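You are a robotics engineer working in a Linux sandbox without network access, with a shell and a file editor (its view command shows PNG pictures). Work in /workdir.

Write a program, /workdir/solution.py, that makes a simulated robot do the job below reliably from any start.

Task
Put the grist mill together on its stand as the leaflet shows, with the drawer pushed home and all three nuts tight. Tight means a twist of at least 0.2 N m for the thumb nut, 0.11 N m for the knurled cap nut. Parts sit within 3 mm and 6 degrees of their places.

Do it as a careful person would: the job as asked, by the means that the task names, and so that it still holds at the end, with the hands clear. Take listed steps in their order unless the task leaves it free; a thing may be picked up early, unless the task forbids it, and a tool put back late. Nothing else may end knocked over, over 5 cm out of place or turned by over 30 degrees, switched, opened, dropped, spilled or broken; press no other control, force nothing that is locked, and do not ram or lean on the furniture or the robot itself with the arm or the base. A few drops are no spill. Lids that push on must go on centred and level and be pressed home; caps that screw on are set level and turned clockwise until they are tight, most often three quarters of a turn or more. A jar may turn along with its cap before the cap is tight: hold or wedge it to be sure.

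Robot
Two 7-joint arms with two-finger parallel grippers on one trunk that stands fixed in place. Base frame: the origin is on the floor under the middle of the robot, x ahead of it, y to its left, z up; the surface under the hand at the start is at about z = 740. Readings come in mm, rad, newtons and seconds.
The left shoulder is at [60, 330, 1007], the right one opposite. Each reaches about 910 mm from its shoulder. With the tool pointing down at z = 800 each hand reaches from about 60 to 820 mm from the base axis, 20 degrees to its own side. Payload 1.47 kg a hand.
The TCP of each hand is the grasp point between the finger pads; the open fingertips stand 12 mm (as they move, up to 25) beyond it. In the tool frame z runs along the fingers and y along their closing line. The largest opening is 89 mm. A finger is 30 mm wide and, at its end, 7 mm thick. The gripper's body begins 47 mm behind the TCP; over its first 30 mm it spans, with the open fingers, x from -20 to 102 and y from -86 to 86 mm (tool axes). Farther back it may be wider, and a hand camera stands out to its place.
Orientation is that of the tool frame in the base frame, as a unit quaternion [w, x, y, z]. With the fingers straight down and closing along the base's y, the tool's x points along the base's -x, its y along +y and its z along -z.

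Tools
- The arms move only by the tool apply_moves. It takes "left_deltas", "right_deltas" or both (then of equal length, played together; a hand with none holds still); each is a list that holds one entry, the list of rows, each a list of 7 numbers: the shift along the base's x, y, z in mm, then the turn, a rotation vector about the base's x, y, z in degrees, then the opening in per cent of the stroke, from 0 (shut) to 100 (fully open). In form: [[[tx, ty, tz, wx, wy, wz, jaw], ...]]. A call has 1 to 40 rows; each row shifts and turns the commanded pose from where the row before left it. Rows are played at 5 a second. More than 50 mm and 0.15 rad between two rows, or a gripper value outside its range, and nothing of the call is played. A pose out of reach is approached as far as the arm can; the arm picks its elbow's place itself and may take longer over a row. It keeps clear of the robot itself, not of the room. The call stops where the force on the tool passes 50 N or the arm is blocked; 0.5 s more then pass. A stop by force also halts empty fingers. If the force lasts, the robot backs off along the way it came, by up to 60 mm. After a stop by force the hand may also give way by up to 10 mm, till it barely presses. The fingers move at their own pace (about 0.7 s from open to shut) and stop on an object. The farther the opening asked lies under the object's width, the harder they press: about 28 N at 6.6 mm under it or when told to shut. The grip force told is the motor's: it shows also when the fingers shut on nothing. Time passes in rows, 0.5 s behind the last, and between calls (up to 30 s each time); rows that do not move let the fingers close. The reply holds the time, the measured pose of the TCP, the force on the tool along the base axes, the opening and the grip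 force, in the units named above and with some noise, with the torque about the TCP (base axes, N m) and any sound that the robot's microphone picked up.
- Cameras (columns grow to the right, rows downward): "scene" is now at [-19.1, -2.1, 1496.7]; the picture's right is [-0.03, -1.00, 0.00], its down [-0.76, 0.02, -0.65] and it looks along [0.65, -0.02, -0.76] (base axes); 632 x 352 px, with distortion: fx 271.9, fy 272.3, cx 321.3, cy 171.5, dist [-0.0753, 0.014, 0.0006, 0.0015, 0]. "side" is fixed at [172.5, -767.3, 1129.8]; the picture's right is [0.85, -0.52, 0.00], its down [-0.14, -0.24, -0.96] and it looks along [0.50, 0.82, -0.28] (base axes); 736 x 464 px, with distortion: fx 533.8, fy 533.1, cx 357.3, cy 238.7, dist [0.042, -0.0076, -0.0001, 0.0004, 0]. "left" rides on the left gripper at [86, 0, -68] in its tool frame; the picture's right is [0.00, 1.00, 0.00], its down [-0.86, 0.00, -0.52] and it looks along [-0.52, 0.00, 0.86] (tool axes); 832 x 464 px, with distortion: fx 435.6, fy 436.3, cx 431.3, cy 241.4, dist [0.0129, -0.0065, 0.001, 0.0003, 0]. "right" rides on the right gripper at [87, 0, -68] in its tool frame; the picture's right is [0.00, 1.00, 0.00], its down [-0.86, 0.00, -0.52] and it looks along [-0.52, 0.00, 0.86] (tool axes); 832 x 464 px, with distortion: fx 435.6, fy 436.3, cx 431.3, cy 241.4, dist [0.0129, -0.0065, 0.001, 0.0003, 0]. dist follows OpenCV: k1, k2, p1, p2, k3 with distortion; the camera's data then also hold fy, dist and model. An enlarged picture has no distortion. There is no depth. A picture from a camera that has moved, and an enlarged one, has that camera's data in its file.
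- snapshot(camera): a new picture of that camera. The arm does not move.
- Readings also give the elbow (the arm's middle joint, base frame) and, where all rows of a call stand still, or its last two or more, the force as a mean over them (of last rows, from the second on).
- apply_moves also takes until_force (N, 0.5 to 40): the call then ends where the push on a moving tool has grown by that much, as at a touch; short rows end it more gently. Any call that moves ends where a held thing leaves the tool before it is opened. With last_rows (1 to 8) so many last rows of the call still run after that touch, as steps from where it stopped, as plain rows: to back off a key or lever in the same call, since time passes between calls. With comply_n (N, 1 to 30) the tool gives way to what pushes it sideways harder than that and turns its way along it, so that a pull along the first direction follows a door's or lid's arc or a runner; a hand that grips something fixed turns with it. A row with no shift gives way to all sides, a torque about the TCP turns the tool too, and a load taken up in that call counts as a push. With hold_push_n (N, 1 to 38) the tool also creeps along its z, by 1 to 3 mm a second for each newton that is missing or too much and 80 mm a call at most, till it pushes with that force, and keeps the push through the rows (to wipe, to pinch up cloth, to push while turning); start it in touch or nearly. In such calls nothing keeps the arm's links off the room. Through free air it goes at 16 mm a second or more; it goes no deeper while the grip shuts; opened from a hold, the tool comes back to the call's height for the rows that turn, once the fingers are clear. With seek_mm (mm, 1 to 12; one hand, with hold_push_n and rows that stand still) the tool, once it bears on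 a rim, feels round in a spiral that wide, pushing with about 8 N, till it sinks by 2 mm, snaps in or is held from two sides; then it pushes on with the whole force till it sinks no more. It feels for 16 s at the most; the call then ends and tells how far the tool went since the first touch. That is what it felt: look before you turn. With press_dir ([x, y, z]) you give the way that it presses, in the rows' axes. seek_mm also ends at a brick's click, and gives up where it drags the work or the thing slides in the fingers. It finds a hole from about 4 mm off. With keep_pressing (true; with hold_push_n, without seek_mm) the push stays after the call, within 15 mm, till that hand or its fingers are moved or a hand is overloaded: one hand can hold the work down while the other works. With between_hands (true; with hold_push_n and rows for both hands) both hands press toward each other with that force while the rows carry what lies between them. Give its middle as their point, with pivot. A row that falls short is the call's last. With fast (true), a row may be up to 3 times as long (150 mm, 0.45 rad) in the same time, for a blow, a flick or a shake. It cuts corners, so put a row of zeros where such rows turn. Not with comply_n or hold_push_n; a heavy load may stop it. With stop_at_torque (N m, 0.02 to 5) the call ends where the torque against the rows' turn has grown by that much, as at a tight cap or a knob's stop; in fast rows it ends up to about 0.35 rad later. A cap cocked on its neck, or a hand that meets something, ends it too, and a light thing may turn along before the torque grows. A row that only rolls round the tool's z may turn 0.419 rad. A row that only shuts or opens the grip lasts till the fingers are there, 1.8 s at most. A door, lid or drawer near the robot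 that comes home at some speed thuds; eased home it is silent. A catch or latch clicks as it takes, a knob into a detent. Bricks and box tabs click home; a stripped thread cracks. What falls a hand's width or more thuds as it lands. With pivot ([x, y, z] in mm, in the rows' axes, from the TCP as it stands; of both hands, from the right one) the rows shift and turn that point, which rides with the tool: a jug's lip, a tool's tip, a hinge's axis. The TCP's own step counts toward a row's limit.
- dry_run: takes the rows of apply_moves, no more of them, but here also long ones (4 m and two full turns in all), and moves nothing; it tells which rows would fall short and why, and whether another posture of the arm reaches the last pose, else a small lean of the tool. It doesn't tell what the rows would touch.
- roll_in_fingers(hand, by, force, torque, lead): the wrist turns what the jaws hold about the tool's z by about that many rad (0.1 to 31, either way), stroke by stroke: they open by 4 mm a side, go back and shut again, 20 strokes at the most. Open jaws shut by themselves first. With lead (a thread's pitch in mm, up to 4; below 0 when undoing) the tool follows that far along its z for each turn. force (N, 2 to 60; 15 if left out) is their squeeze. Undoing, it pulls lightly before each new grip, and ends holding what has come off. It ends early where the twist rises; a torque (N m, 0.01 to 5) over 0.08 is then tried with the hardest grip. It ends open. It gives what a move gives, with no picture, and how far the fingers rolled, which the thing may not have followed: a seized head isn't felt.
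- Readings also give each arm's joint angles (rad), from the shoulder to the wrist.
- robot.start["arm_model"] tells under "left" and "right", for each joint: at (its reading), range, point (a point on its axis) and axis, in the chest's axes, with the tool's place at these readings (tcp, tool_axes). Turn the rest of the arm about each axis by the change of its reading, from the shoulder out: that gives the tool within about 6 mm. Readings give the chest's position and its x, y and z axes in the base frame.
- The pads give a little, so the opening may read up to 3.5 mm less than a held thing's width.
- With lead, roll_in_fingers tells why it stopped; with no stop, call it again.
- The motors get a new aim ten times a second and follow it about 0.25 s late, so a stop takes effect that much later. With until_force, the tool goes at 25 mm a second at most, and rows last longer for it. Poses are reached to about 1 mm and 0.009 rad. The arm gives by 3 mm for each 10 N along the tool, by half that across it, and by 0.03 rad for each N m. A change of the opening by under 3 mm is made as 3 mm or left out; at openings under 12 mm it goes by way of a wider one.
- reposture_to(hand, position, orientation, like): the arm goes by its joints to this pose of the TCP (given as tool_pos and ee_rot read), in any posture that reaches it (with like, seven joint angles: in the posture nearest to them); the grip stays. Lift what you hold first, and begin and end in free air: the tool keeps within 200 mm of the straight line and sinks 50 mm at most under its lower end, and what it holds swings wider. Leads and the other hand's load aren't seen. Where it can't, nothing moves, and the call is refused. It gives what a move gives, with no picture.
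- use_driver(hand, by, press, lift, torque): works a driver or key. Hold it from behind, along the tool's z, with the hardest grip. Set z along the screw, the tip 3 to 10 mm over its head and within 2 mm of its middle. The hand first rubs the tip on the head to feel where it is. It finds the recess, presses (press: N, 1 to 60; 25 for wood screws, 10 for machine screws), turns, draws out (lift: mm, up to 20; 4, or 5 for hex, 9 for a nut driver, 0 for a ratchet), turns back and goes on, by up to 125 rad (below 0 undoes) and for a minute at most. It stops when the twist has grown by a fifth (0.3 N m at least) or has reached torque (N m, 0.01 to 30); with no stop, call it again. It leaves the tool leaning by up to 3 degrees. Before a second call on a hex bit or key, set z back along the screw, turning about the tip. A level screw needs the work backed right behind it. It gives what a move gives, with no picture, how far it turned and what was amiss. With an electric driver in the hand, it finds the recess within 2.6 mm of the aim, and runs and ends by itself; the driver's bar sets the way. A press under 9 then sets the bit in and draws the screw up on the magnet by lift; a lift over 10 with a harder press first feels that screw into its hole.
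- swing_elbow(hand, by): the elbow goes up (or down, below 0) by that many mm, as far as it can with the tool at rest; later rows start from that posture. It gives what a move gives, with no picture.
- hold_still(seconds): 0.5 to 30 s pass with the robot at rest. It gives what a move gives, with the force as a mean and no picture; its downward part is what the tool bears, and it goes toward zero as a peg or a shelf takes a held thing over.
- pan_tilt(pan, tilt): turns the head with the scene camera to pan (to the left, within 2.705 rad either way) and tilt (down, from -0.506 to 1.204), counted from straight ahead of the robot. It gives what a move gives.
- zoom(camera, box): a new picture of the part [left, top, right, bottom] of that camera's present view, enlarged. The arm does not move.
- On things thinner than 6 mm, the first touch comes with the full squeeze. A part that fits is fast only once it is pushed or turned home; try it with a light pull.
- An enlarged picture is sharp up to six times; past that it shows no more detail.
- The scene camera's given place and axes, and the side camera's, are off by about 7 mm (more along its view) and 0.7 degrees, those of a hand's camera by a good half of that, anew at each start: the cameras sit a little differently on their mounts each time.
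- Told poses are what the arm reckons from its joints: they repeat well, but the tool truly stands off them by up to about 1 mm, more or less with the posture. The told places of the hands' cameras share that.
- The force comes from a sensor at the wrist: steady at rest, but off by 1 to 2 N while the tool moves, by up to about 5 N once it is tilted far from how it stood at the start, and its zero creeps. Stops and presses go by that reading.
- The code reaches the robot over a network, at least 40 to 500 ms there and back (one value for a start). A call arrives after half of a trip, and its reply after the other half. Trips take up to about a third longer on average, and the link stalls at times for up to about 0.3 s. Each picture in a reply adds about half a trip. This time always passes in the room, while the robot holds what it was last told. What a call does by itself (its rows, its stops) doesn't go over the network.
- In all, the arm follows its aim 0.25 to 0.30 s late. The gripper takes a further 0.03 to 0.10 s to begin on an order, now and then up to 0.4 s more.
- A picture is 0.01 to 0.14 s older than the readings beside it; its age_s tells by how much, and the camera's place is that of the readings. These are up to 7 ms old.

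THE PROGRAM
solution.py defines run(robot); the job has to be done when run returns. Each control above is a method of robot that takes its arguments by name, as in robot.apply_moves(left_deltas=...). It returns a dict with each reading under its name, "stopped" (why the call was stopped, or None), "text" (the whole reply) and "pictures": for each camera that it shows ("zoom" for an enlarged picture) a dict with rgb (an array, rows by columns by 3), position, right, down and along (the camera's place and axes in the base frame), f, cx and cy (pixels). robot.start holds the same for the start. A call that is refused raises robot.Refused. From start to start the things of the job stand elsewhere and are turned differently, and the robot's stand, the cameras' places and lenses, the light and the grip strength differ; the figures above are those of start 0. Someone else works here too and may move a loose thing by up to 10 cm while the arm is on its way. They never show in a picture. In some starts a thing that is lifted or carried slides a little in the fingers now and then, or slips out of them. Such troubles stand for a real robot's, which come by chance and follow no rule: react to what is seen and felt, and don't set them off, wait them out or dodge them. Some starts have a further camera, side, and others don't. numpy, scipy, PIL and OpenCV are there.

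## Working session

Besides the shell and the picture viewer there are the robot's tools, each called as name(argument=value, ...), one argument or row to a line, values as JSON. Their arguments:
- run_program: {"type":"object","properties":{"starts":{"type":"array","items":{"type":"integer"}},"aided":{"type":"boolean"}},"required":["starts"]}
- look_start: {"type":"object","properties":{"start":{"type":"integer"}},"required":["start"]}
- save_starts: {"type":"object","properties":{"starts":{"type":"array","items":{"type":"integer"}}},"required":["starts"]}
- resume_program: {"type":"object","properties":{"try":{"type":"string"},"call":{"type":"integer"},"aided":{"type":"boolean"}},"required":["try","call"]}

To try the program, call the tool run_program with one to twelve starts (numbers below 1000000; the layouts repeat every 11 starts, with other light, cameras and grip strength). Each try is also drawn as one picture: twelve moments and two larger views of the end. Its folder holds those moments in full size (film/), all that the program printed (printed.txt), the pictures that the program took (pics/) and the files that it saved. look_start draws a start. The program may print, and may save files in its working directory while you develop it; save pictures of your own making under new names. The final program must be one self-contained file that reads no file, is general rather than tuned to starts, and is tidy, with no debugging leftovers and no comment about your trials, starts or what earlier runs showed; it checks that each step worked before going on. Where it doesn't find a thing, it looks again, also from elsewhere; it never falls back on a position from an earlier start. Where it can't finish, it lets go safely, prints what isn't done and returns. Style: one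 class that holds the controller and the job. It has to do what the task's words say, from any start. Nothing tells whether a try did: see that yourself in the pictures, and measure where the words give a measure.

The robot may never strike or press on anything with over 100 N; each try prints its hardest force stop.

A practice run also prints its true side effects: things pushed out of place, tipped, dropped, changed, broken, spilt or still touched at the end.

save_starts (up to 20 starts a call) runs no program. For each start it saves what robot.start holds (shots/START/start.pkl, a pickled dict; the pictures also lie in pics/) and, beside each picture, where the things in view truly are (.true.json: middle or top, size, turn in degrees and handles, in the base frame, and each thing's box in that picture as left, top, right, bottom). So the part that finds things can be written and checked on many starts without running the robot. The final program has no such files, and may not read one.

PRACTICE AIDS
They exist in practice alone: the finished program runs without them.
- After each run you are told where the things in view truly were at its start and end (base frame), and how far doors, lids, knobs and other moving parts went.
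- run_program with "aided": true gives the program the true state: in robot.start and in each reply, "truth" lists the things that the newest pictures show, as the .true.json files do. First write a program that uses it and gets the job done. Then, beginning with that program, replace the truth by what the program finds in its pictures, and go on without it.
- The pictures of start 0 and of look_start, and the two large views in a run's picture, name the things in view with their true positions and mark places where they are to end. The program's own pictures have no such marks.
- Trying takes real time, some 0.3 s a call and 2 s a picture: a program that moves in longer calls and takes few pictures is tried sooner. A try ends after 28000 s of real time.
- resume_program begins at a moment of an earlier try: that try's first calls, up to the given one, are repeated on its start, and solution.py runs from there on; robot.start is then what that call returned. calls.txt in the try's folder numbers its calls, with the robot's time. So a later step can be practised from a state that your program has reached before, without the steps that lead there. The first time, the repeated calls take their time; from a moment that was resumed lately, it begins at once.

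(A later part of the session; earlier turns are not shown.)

```bash
cd /workdir && cat src/f_find.py src/c_models.py
```

```text
# ---------------------------------------------------------------- finding things in pictures from above

CELL = 1.5
PLAN_CORNER, PLAN_SIZE = np.array([50.0, -760.0]), (710, 1020)
OVERHEAD = np.array([0, 0, 1e5])


def uncovered(view):
    """The pixels that none of the view's screens cover."""
    mask = np.zeros(view.image.shape[:2], np.float32)
    mask[6:-6, 6:-6] = 1
    for solid in view.screens:
        corners = np.clip(project(view, skin([solid], 25)), -1e4, 1e4).round().astype(np.int32)
        cv2.fillConvexPoly(mask, cv2.convexHull(corners), 0)
    return cv2.erode(mask, np.ones((5, 5)))


def plan_layer(view, channels):
    """Channels of values within one, and a last one that counts the view, in per cent where the view is uncovered."""
    return np.int16(100 * np.dstack([channels, np.ones_like(view.image[..., 0])]) * uncovered(view)[..., None])


def overlaid(views, layers, height):
    """The mean of the views' layers in each cell of the plane at a height over the table."""
    cells = np.array([[0, CELL, PLAN_CORNER[0]], [CELL, 0, PLAN_CORNER[1]], [0, 0, TABLE + height], [0, 0, 1]])
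    total = sum(cv2.warpPerspective(layer, view.lens @ inverse(view.camera)[:3] @ cells, PLAN_SIZE[::-1],
                                    flags=cv2.INTER_LINEAR | cv2.WARP_INVERSE_MAP) for view, layer in zip(views, layers))
    return np.int8(total[..., :-1] * (100 / np.float32(total[..., -1:] + 30)))


def ground_plan(views):
    """A function of the height over the table: the views' mean edge direction in each cell of that plane."""
    layers = [plan_layer(view, (edge_directions(view).view(np.complex64).conj() * complex(*view.camera[:2, 0]) ** 2).view(np.float32))
              for view in views]
    return functools.lru_cache(maxsize=None)(lambda height: overlaid(views, layers, height).reshape(-1, 2))


def leftovers(views, frame, bounds, radius, count):
    """Places on a level patch where the views show a thing of about that radius besides their screens, each with its weight."""
    edges = (cv2.GaussianBlur(np.linalg.norm(edge_directions(view), axis=2) * uncovered(view), (0, 0), 3) for view in views)
    busy = overlaid(views, [plan_layer(view, np.sqrt(one)) for view, one in zip(views, edges)], frame[2, 3] + 8 - TABLE)[..., 0]
    corners = (skin(moved(frame, [block(*bounds, -1, 1)]), 1e4)[:, :2] - PLAN_CORNER) / CELL
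    inside = cv2.fillConvexPoly(np.zeros(PLAN_SIZE, np.float32), cv2.convexHull(np.int32(corners[:, ::-1].round())), 1)
    busy = cv2.morphologyEx(inside * np.maximum(busy - 35, 0), cv2.MORPH_OPEN, np.ones((4, 4)))
    busy, places = cv2.GaussianBlur(busy, (0, 0), 0.6 * radius / CELL), []
    while len(places) < count and busy.max() > 0.2:
        _, weight, _, cell = cv2.minMaxLoc(busy)
        places.append((weight, np.r_[PLAN_CORNER + CELL * np.array(cell[::-1]), frame[2, 3]]))
        cv2.circle(busy, cell, round((radius + 12) / CELL), 0, -1)
    return places


def sightings(plane, model, rest, yaws, count):
    """The likeliest few poses of a model that lies on the table as at rest, turned by one of the yaws."""
    samples = outline(model, carry(inverse(rest), OVERHEAD))
    points, tangents = carry(rest, samples[:, :3]), samples[:, 3:] @ rest[:3, :3].T
    shown = (np.abs(tangents[:, 2]) < 0.8) & ~hidden(moved(rest, model.solids), points, OVERHEAD)
    points, tangents = points[shown], tangents[shown]
    busy = np.uint8(np.hypot(*plane(2 * round(points[:, 2].min() / 2) + 4).T) > 25).reshape(PLAN_SIZE)
    busy = cv2.morphologyEx(cv2.morphologyEx(busy, cv2.MORPH_OPEN, np.ones((2, 2))), cv2.MORPH_CLOSE, np.ones((45, 45)))
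    lattice = np.zeros(PLAN_SIZE, bool)
    stride = 1 if len(yaws) == 1 else 2
    lattice[75:-75:stride, 75:-75:stride] = True
    cells = np.flatnonzero(lattice & (busy > 0))
    scores = np.zeros((len(yaws), len(cells)), np.float32)
    for row, yaw in zip(scores, yaws):
        offsets = np.round(carry(turn(yaw), points)[:, :2] / CELL).astype(int) @ [PLAN_SIZE[1], 1]
        angles = np.float32(2 * (np.arctan2(tangents[:, 1], tangents[:, 0]) + math.radians(yaw)))
        for offset, height, direction in zip(offsets, 2 * np.round(points[:, 2] / 2), np.c_[np.cos(angles), np.sin(angles)]):
            row -= np.float32(plane(height).take(cells + offset, 0, mode="clip")) @ direction
    places = PLAN_CORNER + CELL * np.stack(np.unravel_index(cells, PLAN_SIZE), 1)
    poses = []
    for _ in range(count if len(cells) else 0):
        row, column = np.unravel_index(scores.argmax(), scores.shape)
        poses.append(upright(*places[column], TABLE, yaws[row]) @ rest)
        alike = np.abs(wrap(np.array(yaws) - yaws[row])) < 45
        scores[np.ix_(alike, np.hypot(*(places - places[column]).T) < 12)] = -np.inf
    return poses


def wrong_tint(view, model, pose):
    """From 0 to 1, how far a thing's colour is from the model's, which is warmer or cooler than the table."""
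    under, table = sample(view.image, project(view, carry(pose, skin(model.solids, 4)))), view.image[::8, ::8]
    warmth = np.median(under[:, 0] - under[:, 2]) - np.median(table[..., 0] - table[..., 2])
    return np.clip((0.1 - warmth) * model.tint / 0.15, 0, 1)


def confirm(views, model, pose):
    """A pose on the table as the views together give it, and how well they bear it out."""
    found = refine(views, model, pose, [2, 2, 0, 0, 0, 4], shift(*pose[:3, 3]), (3.5, 2, 1.5))
    if found.score:
        found.score -= 0.25 * np.mean([wrong_tint(match.view, model, found.pose) for match in found.matches])
    return found


def locate(view, part, reach, yaws):
    """A part's fit to one picture, slid level by up to reach and turned about the vertical by one of the yaws."""
    middle = shift(*(part.pose[:3, 3] if standing(part.pose) else extent(part.kind, part.pose)[0]))
    start = search([view], part.kind, [middle @ turn(yaw) @ inverse(middle) @ part.pose for yaw in yaws], reach)[0]
    found = refine([view], part.kind, start, [3, 3, 0, 0, 0, 3 * (part.kind.period > 0 or not standing(part.pose))], middle)
    if not part.kind.period:
        found.pose = rolled_as(found.pose, part.pose)
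    return found


def still_there(views, part):
    found = confirm(views, part.kind, part.pose)
    return found.score > 0.4 and np.linalg.norm((found.pose - part.pose)[:3, 3]) < 3


def attitudes(kind, floor):
    """For each way in which a part can rest on the floor, that pose about its middle and the yaws that give it all its looks."""
    middle, radius = extent(kind, np.eye(4))
    stride = min(15, round(240 / radius))
    return [(lying(kind, rest @ shift(*-middle), floor),
             range(0, 360 if abs(rest[2, 2]) < 0.99 else kind.period if kind.period > 60 else 1, stride))
            for rest in [np.eye(4)] + kind.rests]


def jiggle(views, kind, pose):
    """A part's pose in any attitude near the given one; a long part may also be slid along and turned end for end."""
    middle, radius = extent(kind, np.eye(4))
    middle, axes = shift(*middle), np.eye(3)[np.ptp(kind.hull, axis=0).argsort()]
    rounds = [[spin(angle * axis) for axis in (np.zeros(3), *axes, *-axes)] for angle in (24, 12, 12, 6)]
    if radius > 40:
        rounds.insert(-1, [shift(*(along * axes[2])) @ spin(flip * axes[0]) for along in range(-32, 33, 4) for flip in (0, 180)])
    for changes in rounds:
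        pose = search(views, kind, [shift(z=-4) @ pose @ middle @ one @ inverse(middle) for one in changes], 5, 8)[0]
    return pose


def pin_down(views, kind, point):
    """The ways in which a part may lie near a point: at rest on the level of that point, or propped on something."""
    (middle, radius), floor, resting, propped = extent(kind, np.eye(4)), point[2], [], []
    centre, reaches = shift(*middle), (3, 2, 1.5, 1, 0.7)

    def prop(pose):
        propped.append(refine(views, kind, pose, [3, 3, 3, 5, 5, 5], pose @ centre, reaches))

    for rest, yaws in attitudes(kind, floor):
        poses = [upright(*point[:2], 0, yaw) @ rest for yaw in yaws]
        for pose in search(views, kind, poses, 12 + radius / 2)[:3]:
            fit = refine(views, kind, pose, [3, 3, 0.3, 0.1, 0.1, 5], shift(*carry(pose, middle)), reaches)
            fit.pose, fit.evidence = lying(kind, fit.pose, floor), 1.2 * fit.evidence
            resting.append(fit)
        for pose in search(views, kind, poses, 12 + radius / 2, 42)[:3]:
            prop(jiggle(views, kind, pose))
    for angle in (20, 7, 7, 7, 7):
        best = max(propped, key=lambda fit: fit.evidence).pose @ centre
        for axis in (*np.eye(3), *-np.eye(3)):
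            prop(best @ spin(angle * axis) @ inverse(centre))
    for fit in resting + propped:
        fit.evidence *= 1 - 0.5 * np.mean([wrong_tint(view, kind, fit.pose) for view in views])
        fit.pose = max(fit.pose @ symmetries(kind), key=lambda pose: round(pose[2, 2], 6))
    return resting + propped


def depth_into(a, b):
    """How deep two parts lie in one another; below zero where they are apart."""
    return -min(distance(solids_of([p]), carry(q.pose, q.kind.hull)).min() for p, q in ((a, b), (b, a)))


def overlap(a, b):
    (middle, radius), (other, more) = extent(a.kind, a.pose), extent(b.kind, b.pose)
    return np.linalg.norm(middle - other) < radius + more and (depth_into(a, b) > 1 or np.hypot(*(middle - other)[:2]) < 12)


def likeliest(candidates, wanted):
    """The candidates that together explain the most, with no more of a kind than are wanted and no two in one place."""
    candidates = [one for one in candidates if one.score > SEEN]
    if not candidates:
        return []
    rules = [([one.kind is kind for one in candidates], wanted.count(kind)) for kind in wanted]
    rules += [([one in pair for one in candidates], 1) for pair in itertools.combinations(candidates, 2) if overlap(*pair)]
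    rows, limits = zip(*rules)
    chosen = milp([SEEN - one.score for one in candidates], integrality=1, bounds=(0, 1),
                  constraints=(np.array(rows, float), 0, limits)).x
    return [one for one, share in zip(candidates, chosen) if share > 0.5]


def find_rack(views):
    poses = sightings(ground_plan(views), RACK, np.eye(4), range(0, 360, 3), 4)
    return max((confirm(views, RACK, pose) for pose in poses), key=lambda found: found.score)


def find_parts(views, rack, wanted):
    """Those of the wanted kinds that stand upright on the table or in the rack."""
    plane, candidates = ground_plan(views), []
    for kind in dict.fromkeys(wanted):
        yaws = range(0, kind.period, 4) if kind.period > 60 else [0]
        poses = [pose for pose in sightings(plane, kind, np.eye(4), yaws, 8) if not overlap(rack, Record(kind=kind, pose=pose))]
        poses += [rack.pose @ slot for other, slot in RACK_SLOTS if other is kind]
        candidates += [confirm(views, kind, pose) for pose in poses]
    return likeliest(candidates, wanted)


# ---------------------------------------------------------------- the parts, each with its origin under its axis

def grips(width, floor, height, yaws=(0,), places=((0, 0),), fits=True, flat=False):
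    """Ways to pinch a part, each along the y of a frame: the fingertips bear on it at about that height and stay above floor.

    A grip that isn't good enough to fit the part with still serves to move it about the table.
    """
    return [Record(width=width, frame=upright(x, y, height, yaw), depth=height - floor, fits=fits, flat=flat)
            for x, y in places for yaw in yaws]


def tilts(*angles, about=(0, 1, 0)):
    """Ways other than upright in which a part can lie."""
    return [spin(angle * np.array(about)) for angle in angles]


WARM, COOL = 1, -1
STUD = 66.0
HEX_YAWS = (0, 15, 30, 45)
ALL_YAWS = range(0, 180, 15)

STAND_POSTS = [tube(0, 8, 12, 8.2)] + [tube(0, 112, 4, 0, 0, s * STUD) for s in BOTH]
STAND = shape(
    [block(-54, 54, -82, 82, -8, 0), block(-68, 54, -81, 81, -58, -52), *STAND_POSTS]
    + [block(-52, 52, s * 43.4, s * 79.5, -52, -8) for s in BOTH],
    [oblong(-54, 54, -82, 82, 0, 24), circle(11.4, 8), circle(9.1, 8)]
    + [circle(5.35, 0, 19.5 * x, 19.5 * y, 14) for x, y in ((1, 0), (-1, 0), (0, 1), (0, -1))]
    + [circle(2.9, 113, 0, s * STUD, 10) for s in BOTH],
    [(3.95, 3, 99, 0, s * STUD) for s in BOTH], tint=WARM, period=360)

KNOB = shift(-47.5, 0, 22) @ spin([0, -90, 0])
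DRAWER = shape(
    [block(-47.5, 47.5, s * 39.3, s * 42.2, 0, 39.6) for s in BOTH]
    + [block(s * 44.5, s * 47.5, -42, 42, 0, 39.6) for s in BOTH] + [block(-47, 47, -42, 42, 0, 3)]
    + moved(KNOB, [tube(0, 9, 5), tube(9, 19, 8.7)]),
    [oblong(-47.5, 47.5, -42.2, 42.2, 39.6), oblong(-44.3, 44.5, -39.3, 39.3, 39.6), oblong(-47.5, 47.5, -42.2, 42.2, 0),
     placed(KNOB, np.vstack([circle(8.3, 19.3, count=48), circle(8.9, 9)] + [lines([(0, s * 8.9, 9), (0, s * 8.9, 18)]) for s in BOTH]))]
    + [lines([(x, y, 0), (x, y, 39.6)], 6) for x in (-47.3, 47.3) for y in (-42, 42)],
    tint=WARM, period=360, rests=tilts(180, 90) + tilts(90, -90, about=(1, 0, 0)),
    grips=grips(3, 20, 30, (0, 180), [(-25, 40.7), (-25, -40.7)], flat=True) + grips(84.4, 12, 20, (0, 180), fits=False)
    + grips(3, 20, 30, (0, 180), [(20, 40.7), (20, -40.7)], fits=False) + grips(3, 20, 30, (90, 270), [(46, 0)], fits=False))

SIEVE = shape(
    [tube(0, 10.5, 28, 25.5), tube(0, 2.6, 28, 12.65)],
    [circle(28, 10.5), circle(25.5, 10.5), circle(12.65, 2.6), circle(12.65, 0), circle(28, 0)], [(28, 0, 10.5)],
    tint=COOL, period=0, rests=tilts(180, 90), grips=grips(56, 1.3, 6))

BUSH = shape(
    [tube(8, 15.3, 10.95, 6.2), tube(0, 8, 7.85, 6.2), tube(14.8, 16, 10.35, (6.2, 7.3))],
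    [circle(10.95, 15.3), circle(7.3, 16), circle(6.1, 14.8), circle(10.95, 8), circle(7.85, 0.5), circle(6.3, 0)],
    [(10.95, 8, 15), (7.85, 1, 8)], tint=WARM, period=0, rests=tilts(180, 90, 67), grips=grips(21.9, 9.3, 12.3))

SPINDLE = shape(
    [tube(0, 15, 6), tube(15, 19, 10), tube(19, 67, 7.2), tube(67, 117, 6), tube(117, 126.4, 4.1), tube(126.4, 136, 3)],
    [circle(10, 19), circle(10, 15), circle(5.7, 116.6, count=18), circle(2, 136, count=8), circle(5.7, 0, count=18),
     hex_prism(14, 19, 67), hex_prism(8, 117, 126.4)], [(6, 1, 15), (6, 67, 116), (3, 127, 135)],
    tint=COOL, period=60, rests=tilts(92, 79, 105), grips=grips(12, 70, 88, HEX_YAWS) + grips(12, 97, 107, HEX_YAWS, fits=False))

CONE = shape(
    [tube(0, 7, 18.6, 7), tube(7, 22, (18.6, 11.8), 7)],
    [lines(hexagon(14.45, 22), 10, True), lines(hexagon(14.45, 0), 10, True), circle(11.8, 22), circle(18.8, 6), circle(18.8, 0)],
    [(18.9, 0, 6), ((18.8, 11.9), 7, 22)], tint=COOL, period=60, rests=tilts(180, 116), grips=grips(37.6, 1.0, 4, HEX_YAWS))

WORM = shape(
    [tube(0, 24, 10.5, 7)] + [tube(z - 1, z + 1, 13.5, 7) for z in (3, 15.5)],
    [lines(hexagon(14.45, z), 10, True) for z in (0.2, 23.8)] + [circle(10.5, 23.8), circle(10.5, 0.2), circle(13.9, 16.5)],
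    [(10.5, 0, 24)], tint=COOL, period=60, reversible=True, rests=tilts(90), grips=grips(27.8, 2, 12, HEX_YAWS))

HOUSING = shape(
    [tube(0, 35.9, 33.3, 28.7), tube(19, 23, 33, 22.9)] + [block(s * 31, s * 79.6, -12, 12, 0, 7) for s in BOTH],
    [circle(radius, 35.9, count=22, arc=(start + 13, start + 167)) for radius in (33.3, 28.7) for start in (90, 270)]
    + [circle(22.9, 23), circle(33.3, 0), circle(28.7, 0)] + [circle(4.2, 7, s * STUD, 0, 16) for s in BOTH]
    + [lines([(s * 33, 12, z), (s * 79.6, 12, z), (s * 79.6, -12, z), (s * 33, -12, z)]) for s in BOTH for z in (0, 7)],
    [(33.3, 8, 26)], tint=WARM, period=180, rests=tilts(180) + [spin([0, s * 16, 0]) @ spin([90, 0, 0]) for s in BOTH],
    grips=grips(66.6, 9, 20, ALL_YAWS) + grips(24, 0.7, 3.5, (0, 180), [(58, 0)], fits=False)
    + grips(8.8, 25, 31, (90, 270), [(28.9, 0)], fits=False))

RING = shape(
    [tube(0, 22, 28.45, (19, 24.9))] + [block(-5.4, 5.4, s * 27, s * 33, 5.9, 12.2) for s in BOTH],
    [circle(28.45, 22), circle(24.9, 22), circle(28.45, 0), circle(20.5, 0)]
    + [lines([(-5.4, s * 28, z), (-5.4, s * 33, z), (5.4, s * 33, z), (5.4, s * 28, z)], 6)
       for s in BOTH for z in (5.9, 12.2)],
    [(28.45, 0, 22)], tint=COOL, period=180, rests=tilts(180, 90), grips=grips(56.9, 13.3, 17.5, ALL_YAWS))

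HOPPER = shape(
    [tube(0, 10, 32, 29.15), tube(10, 36, (32, 49), (29.15, 47.4)), tube(36, 47, 49, 47.4)],
    [circle(49, 47, count=48), circle(47.4, 47, count=48), circle(32, 0), circle(29.15, 0), circle(49, 36)],
    [(49, 36, 47), (32, 0, 10), ((32, 49), 10, 36)], tint=COOL, period=0, rests=tilts(180, 90, 65),
    grips=grips(4, 38, 42.5, (0, 180), [(0, 47)]) + grips(64, 0.7, 2, fits=False))

SLEEVE = shape(
    [tube(0, 83.6, 7.85, 4.5)], [circle(7.4, 83.4, count=24), circle(4.5, 82.6, count=24), circle(7.1, 0, count=24)],
    [(7.72, 0, 83)], tint=0, period=0, reversible=True, rests=tilts(90, 76), grips=grips(16, 62, 73) + grips(16, 40, 50, fits=False))

BAR = shape(
    [block(-80, 80, -14, 14, 0, 7.7)],
    [oblong(-79.9, 79.9, -13.9, 13.9, z) for z in (0, 7.7)] + [circle(8.4, 7.7, count=24)]
    + [circle(4.5, 7.7, s * STUD, 0, 16) for s in BOTH],
    tint=WARM, period=180, reversible=True, rests=[],
    grips=grips(28, 0.5, 4, flat=True) + grips(28, 0.5, 4, (0, 180), [(45, 0)], fits=False))

NUT = shape(
    [tube(4, 13, 13, 4.1), tube(0, 4, 9.9, 4.1)],
    [circle(12.8, 13), circle(4.1, 13, count=24), circle(13.3, 3.9), circle(9.9, 0), circle(4.1, 0, count=24)],
    [(13.35, 4, 12), (9.9, 0, 4)], tint=WARM, period=0, rests=tilts(180, 90), grips=grips(26.6, 3, 8))

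CRANK = shape(
    [tube(0, 10, 11, 4), block(8, 76, -7, 7, 2.5, 7), tube(7, 24, (7, 10), 0, 70), tube(24, 38, 11.3, 0, 70)],
    [circle(11, 10), circle(11, 0), circle(11.35, 33.2, 70)] + [lines(hexagon(8.4, z, 30), 6, True) for z in (0, 10)]
    + [lines([(9, 7.1, z), (75.8, 7.1, z), (75.8, -7.1, z), (9, -7.1, z)], 14) for z in (2.5, 6.5)],
    [(11, 0, 10), ((7, 8), 9, 16, 70, 0), ((8, 11.3), 16, 22, 70, 0), (11.35, 23, 33, 70, 0)], tint=COOL, period=360,
    rests=tilts(-159) + tilts(79, -79, about=(1, 0, 0)),
    grips=grips(14, 1.0, 4.5, (0, 180), [(30, 0)], flat=True) + grips(22, 1.0, 5, (0, 160, 180, 200), fits=False)
    + grips(22.6, 21, 29, range(0, 360, 30), [(70, 0)], fits=False))

CAP = shape(
    [tube(3.6, 13.7, 10.6), tube(0, 3.6, 7.85, 3.2)],
    [circle(10.25, 13.55), circle(10.8, 3.4), circle(8, 0), circle(3.5, 0, count=18)], [(10.95, 3.6, 12.7), (8, 0, 3.6)],
    tint=WARM, period=0, rests=tilts(180, 90, 50), grips=grips(22, 3, 8))

TABLE = 740.0
STAND_HEIGHT = 58.0

# The room as it lies round the stand: the side wall, the leaning leaflet and the next bench's things.
WALL = 560.0
FURNITURE = ([block(135 + 12 * step, 330, 95, WALL, -58, -28 + 30 * step) for step in range(7)]
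             + [block(-170, 150, -900, -487, -58, 0), block(150, 400, -900, -590, -58, 170),
                block(400, 450, -900, WALL, -58, 190), block(-12, 12, -103, 103, -58, -52)])
DRAWER_LANE = block(-188, -54, -68, 68, -58, 0)

# The rack that the long parts come on, and their places on it.
RACK_SLOTS = [(BAR, upright(0, 0, 16)), (SLEEVE, upright(-60, 56, 8)), (SLEEVE, upright(-10, 56, 8)),
              (SPINDLE, upright(50, 56, 8, 90))]
RACK_POSTS = ([tube(8, 23, 14, 6.3, 50, 56)] + [tube(8, 30, 3.5, 0, x, 56) for x in (-60, -10)]
              + [block(x - 3, x + 3, -19, 19, 8, 16) for x in (-40, 40)])
RACK = shape(
    [block(-90, 90, -28, 82.6, 0, 8), *RACK_POSTS],
    [oblong(-90, 90, -28, 82.6, 8, 48)] + [placed(slot, kind.edges) for kind, slot in RACK_SLOTS[:3]], tint=0, period=360)


def layer(height):
    return block(0, 1300, -1000, 900, TABLE, TABLE + height)


def step(name, kind, seat, free, stop=0.0, press=3.0, pitch=0.0, torque=0.0):
    """A part's seat on the stand, and the heights over it at which the part comes free and at which the hand stops.

    The hand presses so much farther to feel the seat. A nut rests at the stop until it is screwed down.
    """
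    return Record(name=name, kind=kind, seat=seat, free=free, stop=stop, press=press, pitch=pitch, torque=torque)


CRANK_YAW = -30
LEAFLET = [
    step("drawer", DRAWER, upright(-4, 0, -52), 45),
    step("sieve ring", SIEVE, upright(0, 0, 0), 8),
    step("lower bush", BUSH, upright(0, 0, 0), 11, stop=2.5, press=5),
    step("spindle", SPINDLE, upright(0, 0, 1), 40),
    step("cone burr", CONE, upright(0, 0, 20), 117),
    step("feed worm", WORM, upright(0, 0, 42), 95),
    step("burr housing", HOUSING, upright(0, 0, 0, 90), 137),
    step("ring burr", RING, upright(0, 0, 23, 90), 113),
    step("hopper", HOPPER, upright(0, 0, 36), 101),
    step("left sleeve", SLEEVE, upright(0, STUD, 8), 105, stop=16, press=0),
    step("right sleeve", SLEEVE, upright(0, -STUD, 8), 105, stop=16, press=0),
    step("bridge bar", BAR, upright(0, 0, 92, 90), 45),
    step("left thumb nut", NUT, upright(0, STUD, 100), 13, stop=7.5, pitch=1.25, torque=0.2),
    step("right thumb nut", NUT, upright(0, -STUD, 100), 13, stop=7.5, pitch=1.25, torque=0.2),
    step("upper bush", BUSH, upright(0, 0, 92), 45),
    step("crank", CRANK, upright(0, 0, 117, CRANK_YAW), 20),
    step("cap nut", CAP, upright(0, 0, 127), 10, stop=6.3, pitch=1.0, torque=0.11),
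]
ROTOR = (SPINDLE, CONE, WORM, CRANK)
LANKY = (SPINDLE, SLEEVE)
```

```bash
cd /workdir && ls runs/037_start99/pics/*.png | xargs -n1 basename | awk 'NR>=125 && NR<=175' | tr '\n' ' '; grep -n "" runs/037_start99/calls.txt | sed -n 1,1p; cat dev/lib.py; cat dev/at.py
```

```text
1328_left.png 1333_right.png 1336_right.png 1339_right.png 1342_right.png 1345_right.png 1348_zoom.png 1351_zoom.png 1355_zoom.png 1358_zoom.png 1361_zoom.png 1365_zoom.png 1371_zoom.png 1374_zoom.png 1377_zoom.png 1380_zoom.png 1383_zoom.png 1386_zoom.png 1391_zoom.png 1394_zoom.png 1397_zoom.png 1402_zoom.png 1405_zoom.png 1410_zoom.png 1413_zoom.png 1416_zoom.png 1420_zoom.png 1423_zoom.png 1426_zoom.png 142_zoom.png 1431_left.png 1434_left.png 1437_left.png 1440_left.png 1443_left.png 1449_right.png 1452_right.png 1455_right.png 1458_right.png 1461_right.png 1466_zoom.png 1469_zoom.png 1473_zoom.png 1477_zoom.png 1480_zoom.png 1483_zoom.png 148_left.png 1490_zoom.png 1493_zoom.png 1496_zoom.png 1499_zoom.png 1:1 4.2 s reposture_to
import glob, sys, pickle, time, json, os, re
exec(compile(''.join(open(f).read() for f in sorted(glob.glob('/workdir/src/[a-y]_*.py'))), '/tmp/all.py', 'exec'))
open('/tmp/all.py', 'w').write(''.join(open(f).read() for f in sorted(glob.glob('/workdir/src/[a-y]_*.py'))))
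from PIL import Image
np.set_printoptions(precision=2, suppress=True, linewidth=200)
def fmt(T): return '%s rot%s' % (T[:3, 3].round(2), rotation_between(np.eye(4), T).round(2))
class Unpacker(pickle.Unpickler):
    def find_class(self, module, name): return Record if name in ('Record', 'SimpleNamespace') else super().find_class(module, name)
    def persistent_load(self, pid): return KINDS[pid[1]] if pid[0] == 'k' else LEAFLET[pid[1]]
def rundir(run): return glob.glob('/workdir/runs/%s' % run.replace('_', '_start') if 'start' not in run else '/workdir/runs/' + run)[0]
@functools.lru_cache(None)
def pic_index(d): return [(f, json.load(open(f))) for f in sorted(glob.glob(d + '/pics/*.json')) if 'true' not in f]
def meta(f): return Unpacker(open(f, 'rb')).load()
def looks(run, a=0, b=9999): return [f for f in sorted(glob.glob(rundir(run) + '/[0-9]*.pkl')) if a <= int(os.path.basename(f)[:4]) <= b]
def load(f, n=None):
    if n is not None: f = '%s/%04d.pkl' % (rundir(f), n)
    p = meta(f)
    if 'rgb' not in p:
        num = lambda g: int(os.path.basename(g).split('_')[0])
        c = [g for g, j in pic_index(os.path.dirname(f)) if abs(j['f'] - p['f']) < .11 and np.abs(np.array(j['position']) - p['position']).max() < .11]
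        p['rgb'] = np.array(Image.open(min(c, key=lambda g: abs(num(g) - p['n']))[:-4] + 'png').convert('RGB'))
    elif p['rgb'].ndim < 3: p['rgb'] = cv2.imdecode(p['rgb'], 1)
    v = view_of(p); v.rgb = np.clip(np.exp(v.image) - 25, 0, 255).astype(np.uint8) if 'dist' in p else p['rgb']; v.pic = p; v.name = f.split('/')[-2].replace('start', '') + ':' + f.split('/')[-1][:-4]; v.hand = p.get('hand')
    if 'camera' in p: v.camera = p['camera']; v.tool = p['tool']
    if 'w' in p:
        g = p['w']; v.screens = moved(p['tool'], [block(-16, 16, s * (g / 2 - .5), s * (g / 2 + 14), -50, fingertip(g) + 1) for s in BOTH])
    return v
def around(v, point, r, size=320):
    c = project(v, np.array(point, float)); k = size / 2 / (r * magnification(v, np.array(point, float)))
    im = v.rgb.astype(float); im = (255 * np.clip(im / np.percentile(im, 99), 0, 1) ** 0.7).astype(np.uint8)
    im = cv2.warpAffine(im, np.array([[k, 0, size / 2 - c[0] * k], [0, k, size / 2 - c[1] * k]]), (size, size), flags=cv2.INTER_CUBIC)
    cv2.putText(im, v.name, (4, 14), 0, 0.45, (255, 255, 0), 1); return im
def overlay(v, items, crop=None, size=None, colours=((0,255,0),(255,0,255),(0,200,255))):
    im = v.rgb.astype(float); im = (255 * np.clip(im / np.percentile(im, 99), 0, 1) ** 0.7).astype(np.uint8).copy()
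    P = [visible_edges(v, m, pose)[1] for m, pose in items]; A = np.array([[1., 0, 0], [0, 1, 0]])
    if crop:
        px = np.vstack(P) if P else []
        c, r = ((px.max(0) + px.min(0)) / 2, (px.max(0) - px.min(0)).max() / 2 * 1.15 + 20) if len(px) else (np.array(im.shape[1::-1]) / 2, 232)
        k = crop / 2 / r; A = np.array([[k, 0, crop / 2 - c[0] * k], [0, k, crop / 2 - c[1] * k]]); size = (crop, crop)
    elif size: A = A * size[0] / im.shape[1]
    if size:
        if A[0,0] < .8: im = cv2.GaussianBlur(im, (0,0), .4 / A[0,0])
        im = cv2.warpAffine(im, A, size, flags=cv2.INTER_LINEAR)
    for i, px in enumerate(P):
        for p in px @ A[:, :2].T + A[:, 2]: cv2.circle(im, (int(p[0] * 16), int(p[1] * 16)), 12, colours[i % len(colours)], -1, cv2.LINE_AA, 4)
    im = im.copy(); cv2.putText(im, getattr(v, 'name', ''), (4, 14), 0, 0.45, (255, 255, 0), 1)
    return im
def sheet(ims, cols, out='/workdir/v/a.png'):
    H = max(i.shape[0] for i in ims); W = max(i.shape[1] for i in ims)
    ims = [np.pad(i, ((0, H - i.shape[0]), (0, W - i.shape[1]), (0, 0))) for i in ims]
    while len(ims) % cols: ims.append(ims[0] * 0)
    Image.fromarray(np.vstack([np.hstack(ims[i:i + cols]) for i in range(0, len(ims), cols)])).save(out)
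KINDS = dict(drawer=DRAWER, sieve=SIEVE, bush=BUSH, spindle=SPINDLE, cone=CONE, worm=WORM, housing=HOUSING, ring=RING, hopper=HOPPER, sleeve=SLEEVE, bar=BAR, cap=CAP, nut=NUT, crank=CRANK, rack=RACK)
def kind_of(name): return next(k for n, k in KINDS.items() if n in name)
def name_of(kind): return next(n for n, k in KINDS.items() if k is kind)
def on_plane(view, pixel, point, normal):
    ray = view.camera[:3, :3] @ np.linalg.solve(view.lens, [*pixel, 1.0])
    return view.camera[:3, 3] + ray * ((point - view.camera[:3, 3]) @ normal) / (ray @ normal)
"""A Mill without a robot, in the state of a logged look."""
import sys; sys.path.insert(0,'/workdir/dev')
from lib import *
def state_at(run, call=9999):
    d=rundir(run); f=[f for f in sorted(glob.glob(d+'/state_*.pk')) if int(f[-7:-3])<=call][-1]
    m=Mill.__new__(Mill); m.__dict__.update(Unpacker(open(f,'rb')).load())
    for a in m.arms.values():
        if not hasattr(a,'limits'): a.limits=np.array(a.range)+[.1,-.1] if hasattr(a,'range') else np.stack([a.low,a.high],1); a.limits[3,1]=ELBOW_FOLD
    p=meta(looks(run,0,call)[-1]); m.loose,m.fitted,m.stand=p['loose'],p['fitted'],p['stand']; m.ready={}; m.rest_at(m.rests)
    return m
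def part_of(m,name,k=0): return [p for p in m.loose if p.kind is KINDS[name]][k]
def explain(m,part,spots=None):
    room=m.room(m.parts(part)); offered=grips_offered(part); hover=lift_for(room,part); entry=0 if standing(part.pose) else 20
    spots=spots or list(m.free_spots(part))
    print(name_of(part.kind),fmt(part.pose),'grips',len(offered),'hover',hover)
    for lean in LEANS:
        out=[]
        for g in offered:
            hold=grip_pose(g,lean)
            if not can_pinch(part.kind,g,hold,entry): continue
            pts=hand_points(opening_for(g.width),g.width); swept=np.vstack([pts,pts-[0,0,entry,0]])
            tools=part.pose@symmetries(part.kind)@hold
            hc=hand_clearance(room,tools,swept).max()
            if hc<0: continue
            c=[stances(room,m.arms[h],tools,swept,hover)[0].min() for h in SIDES]
            pl=placings(part.kind,hold,pts,spots)
            out.append((min(c),hc,min([x[0] for x in pl],default=np.inf)))
        print(' lean',lean,'n',len(out),'best (pick,clear,place)',[tuple(np.round(o,1).tolist()) for o in sorted(out,key=lambda o:o[0]+o[2])[:3]])
```

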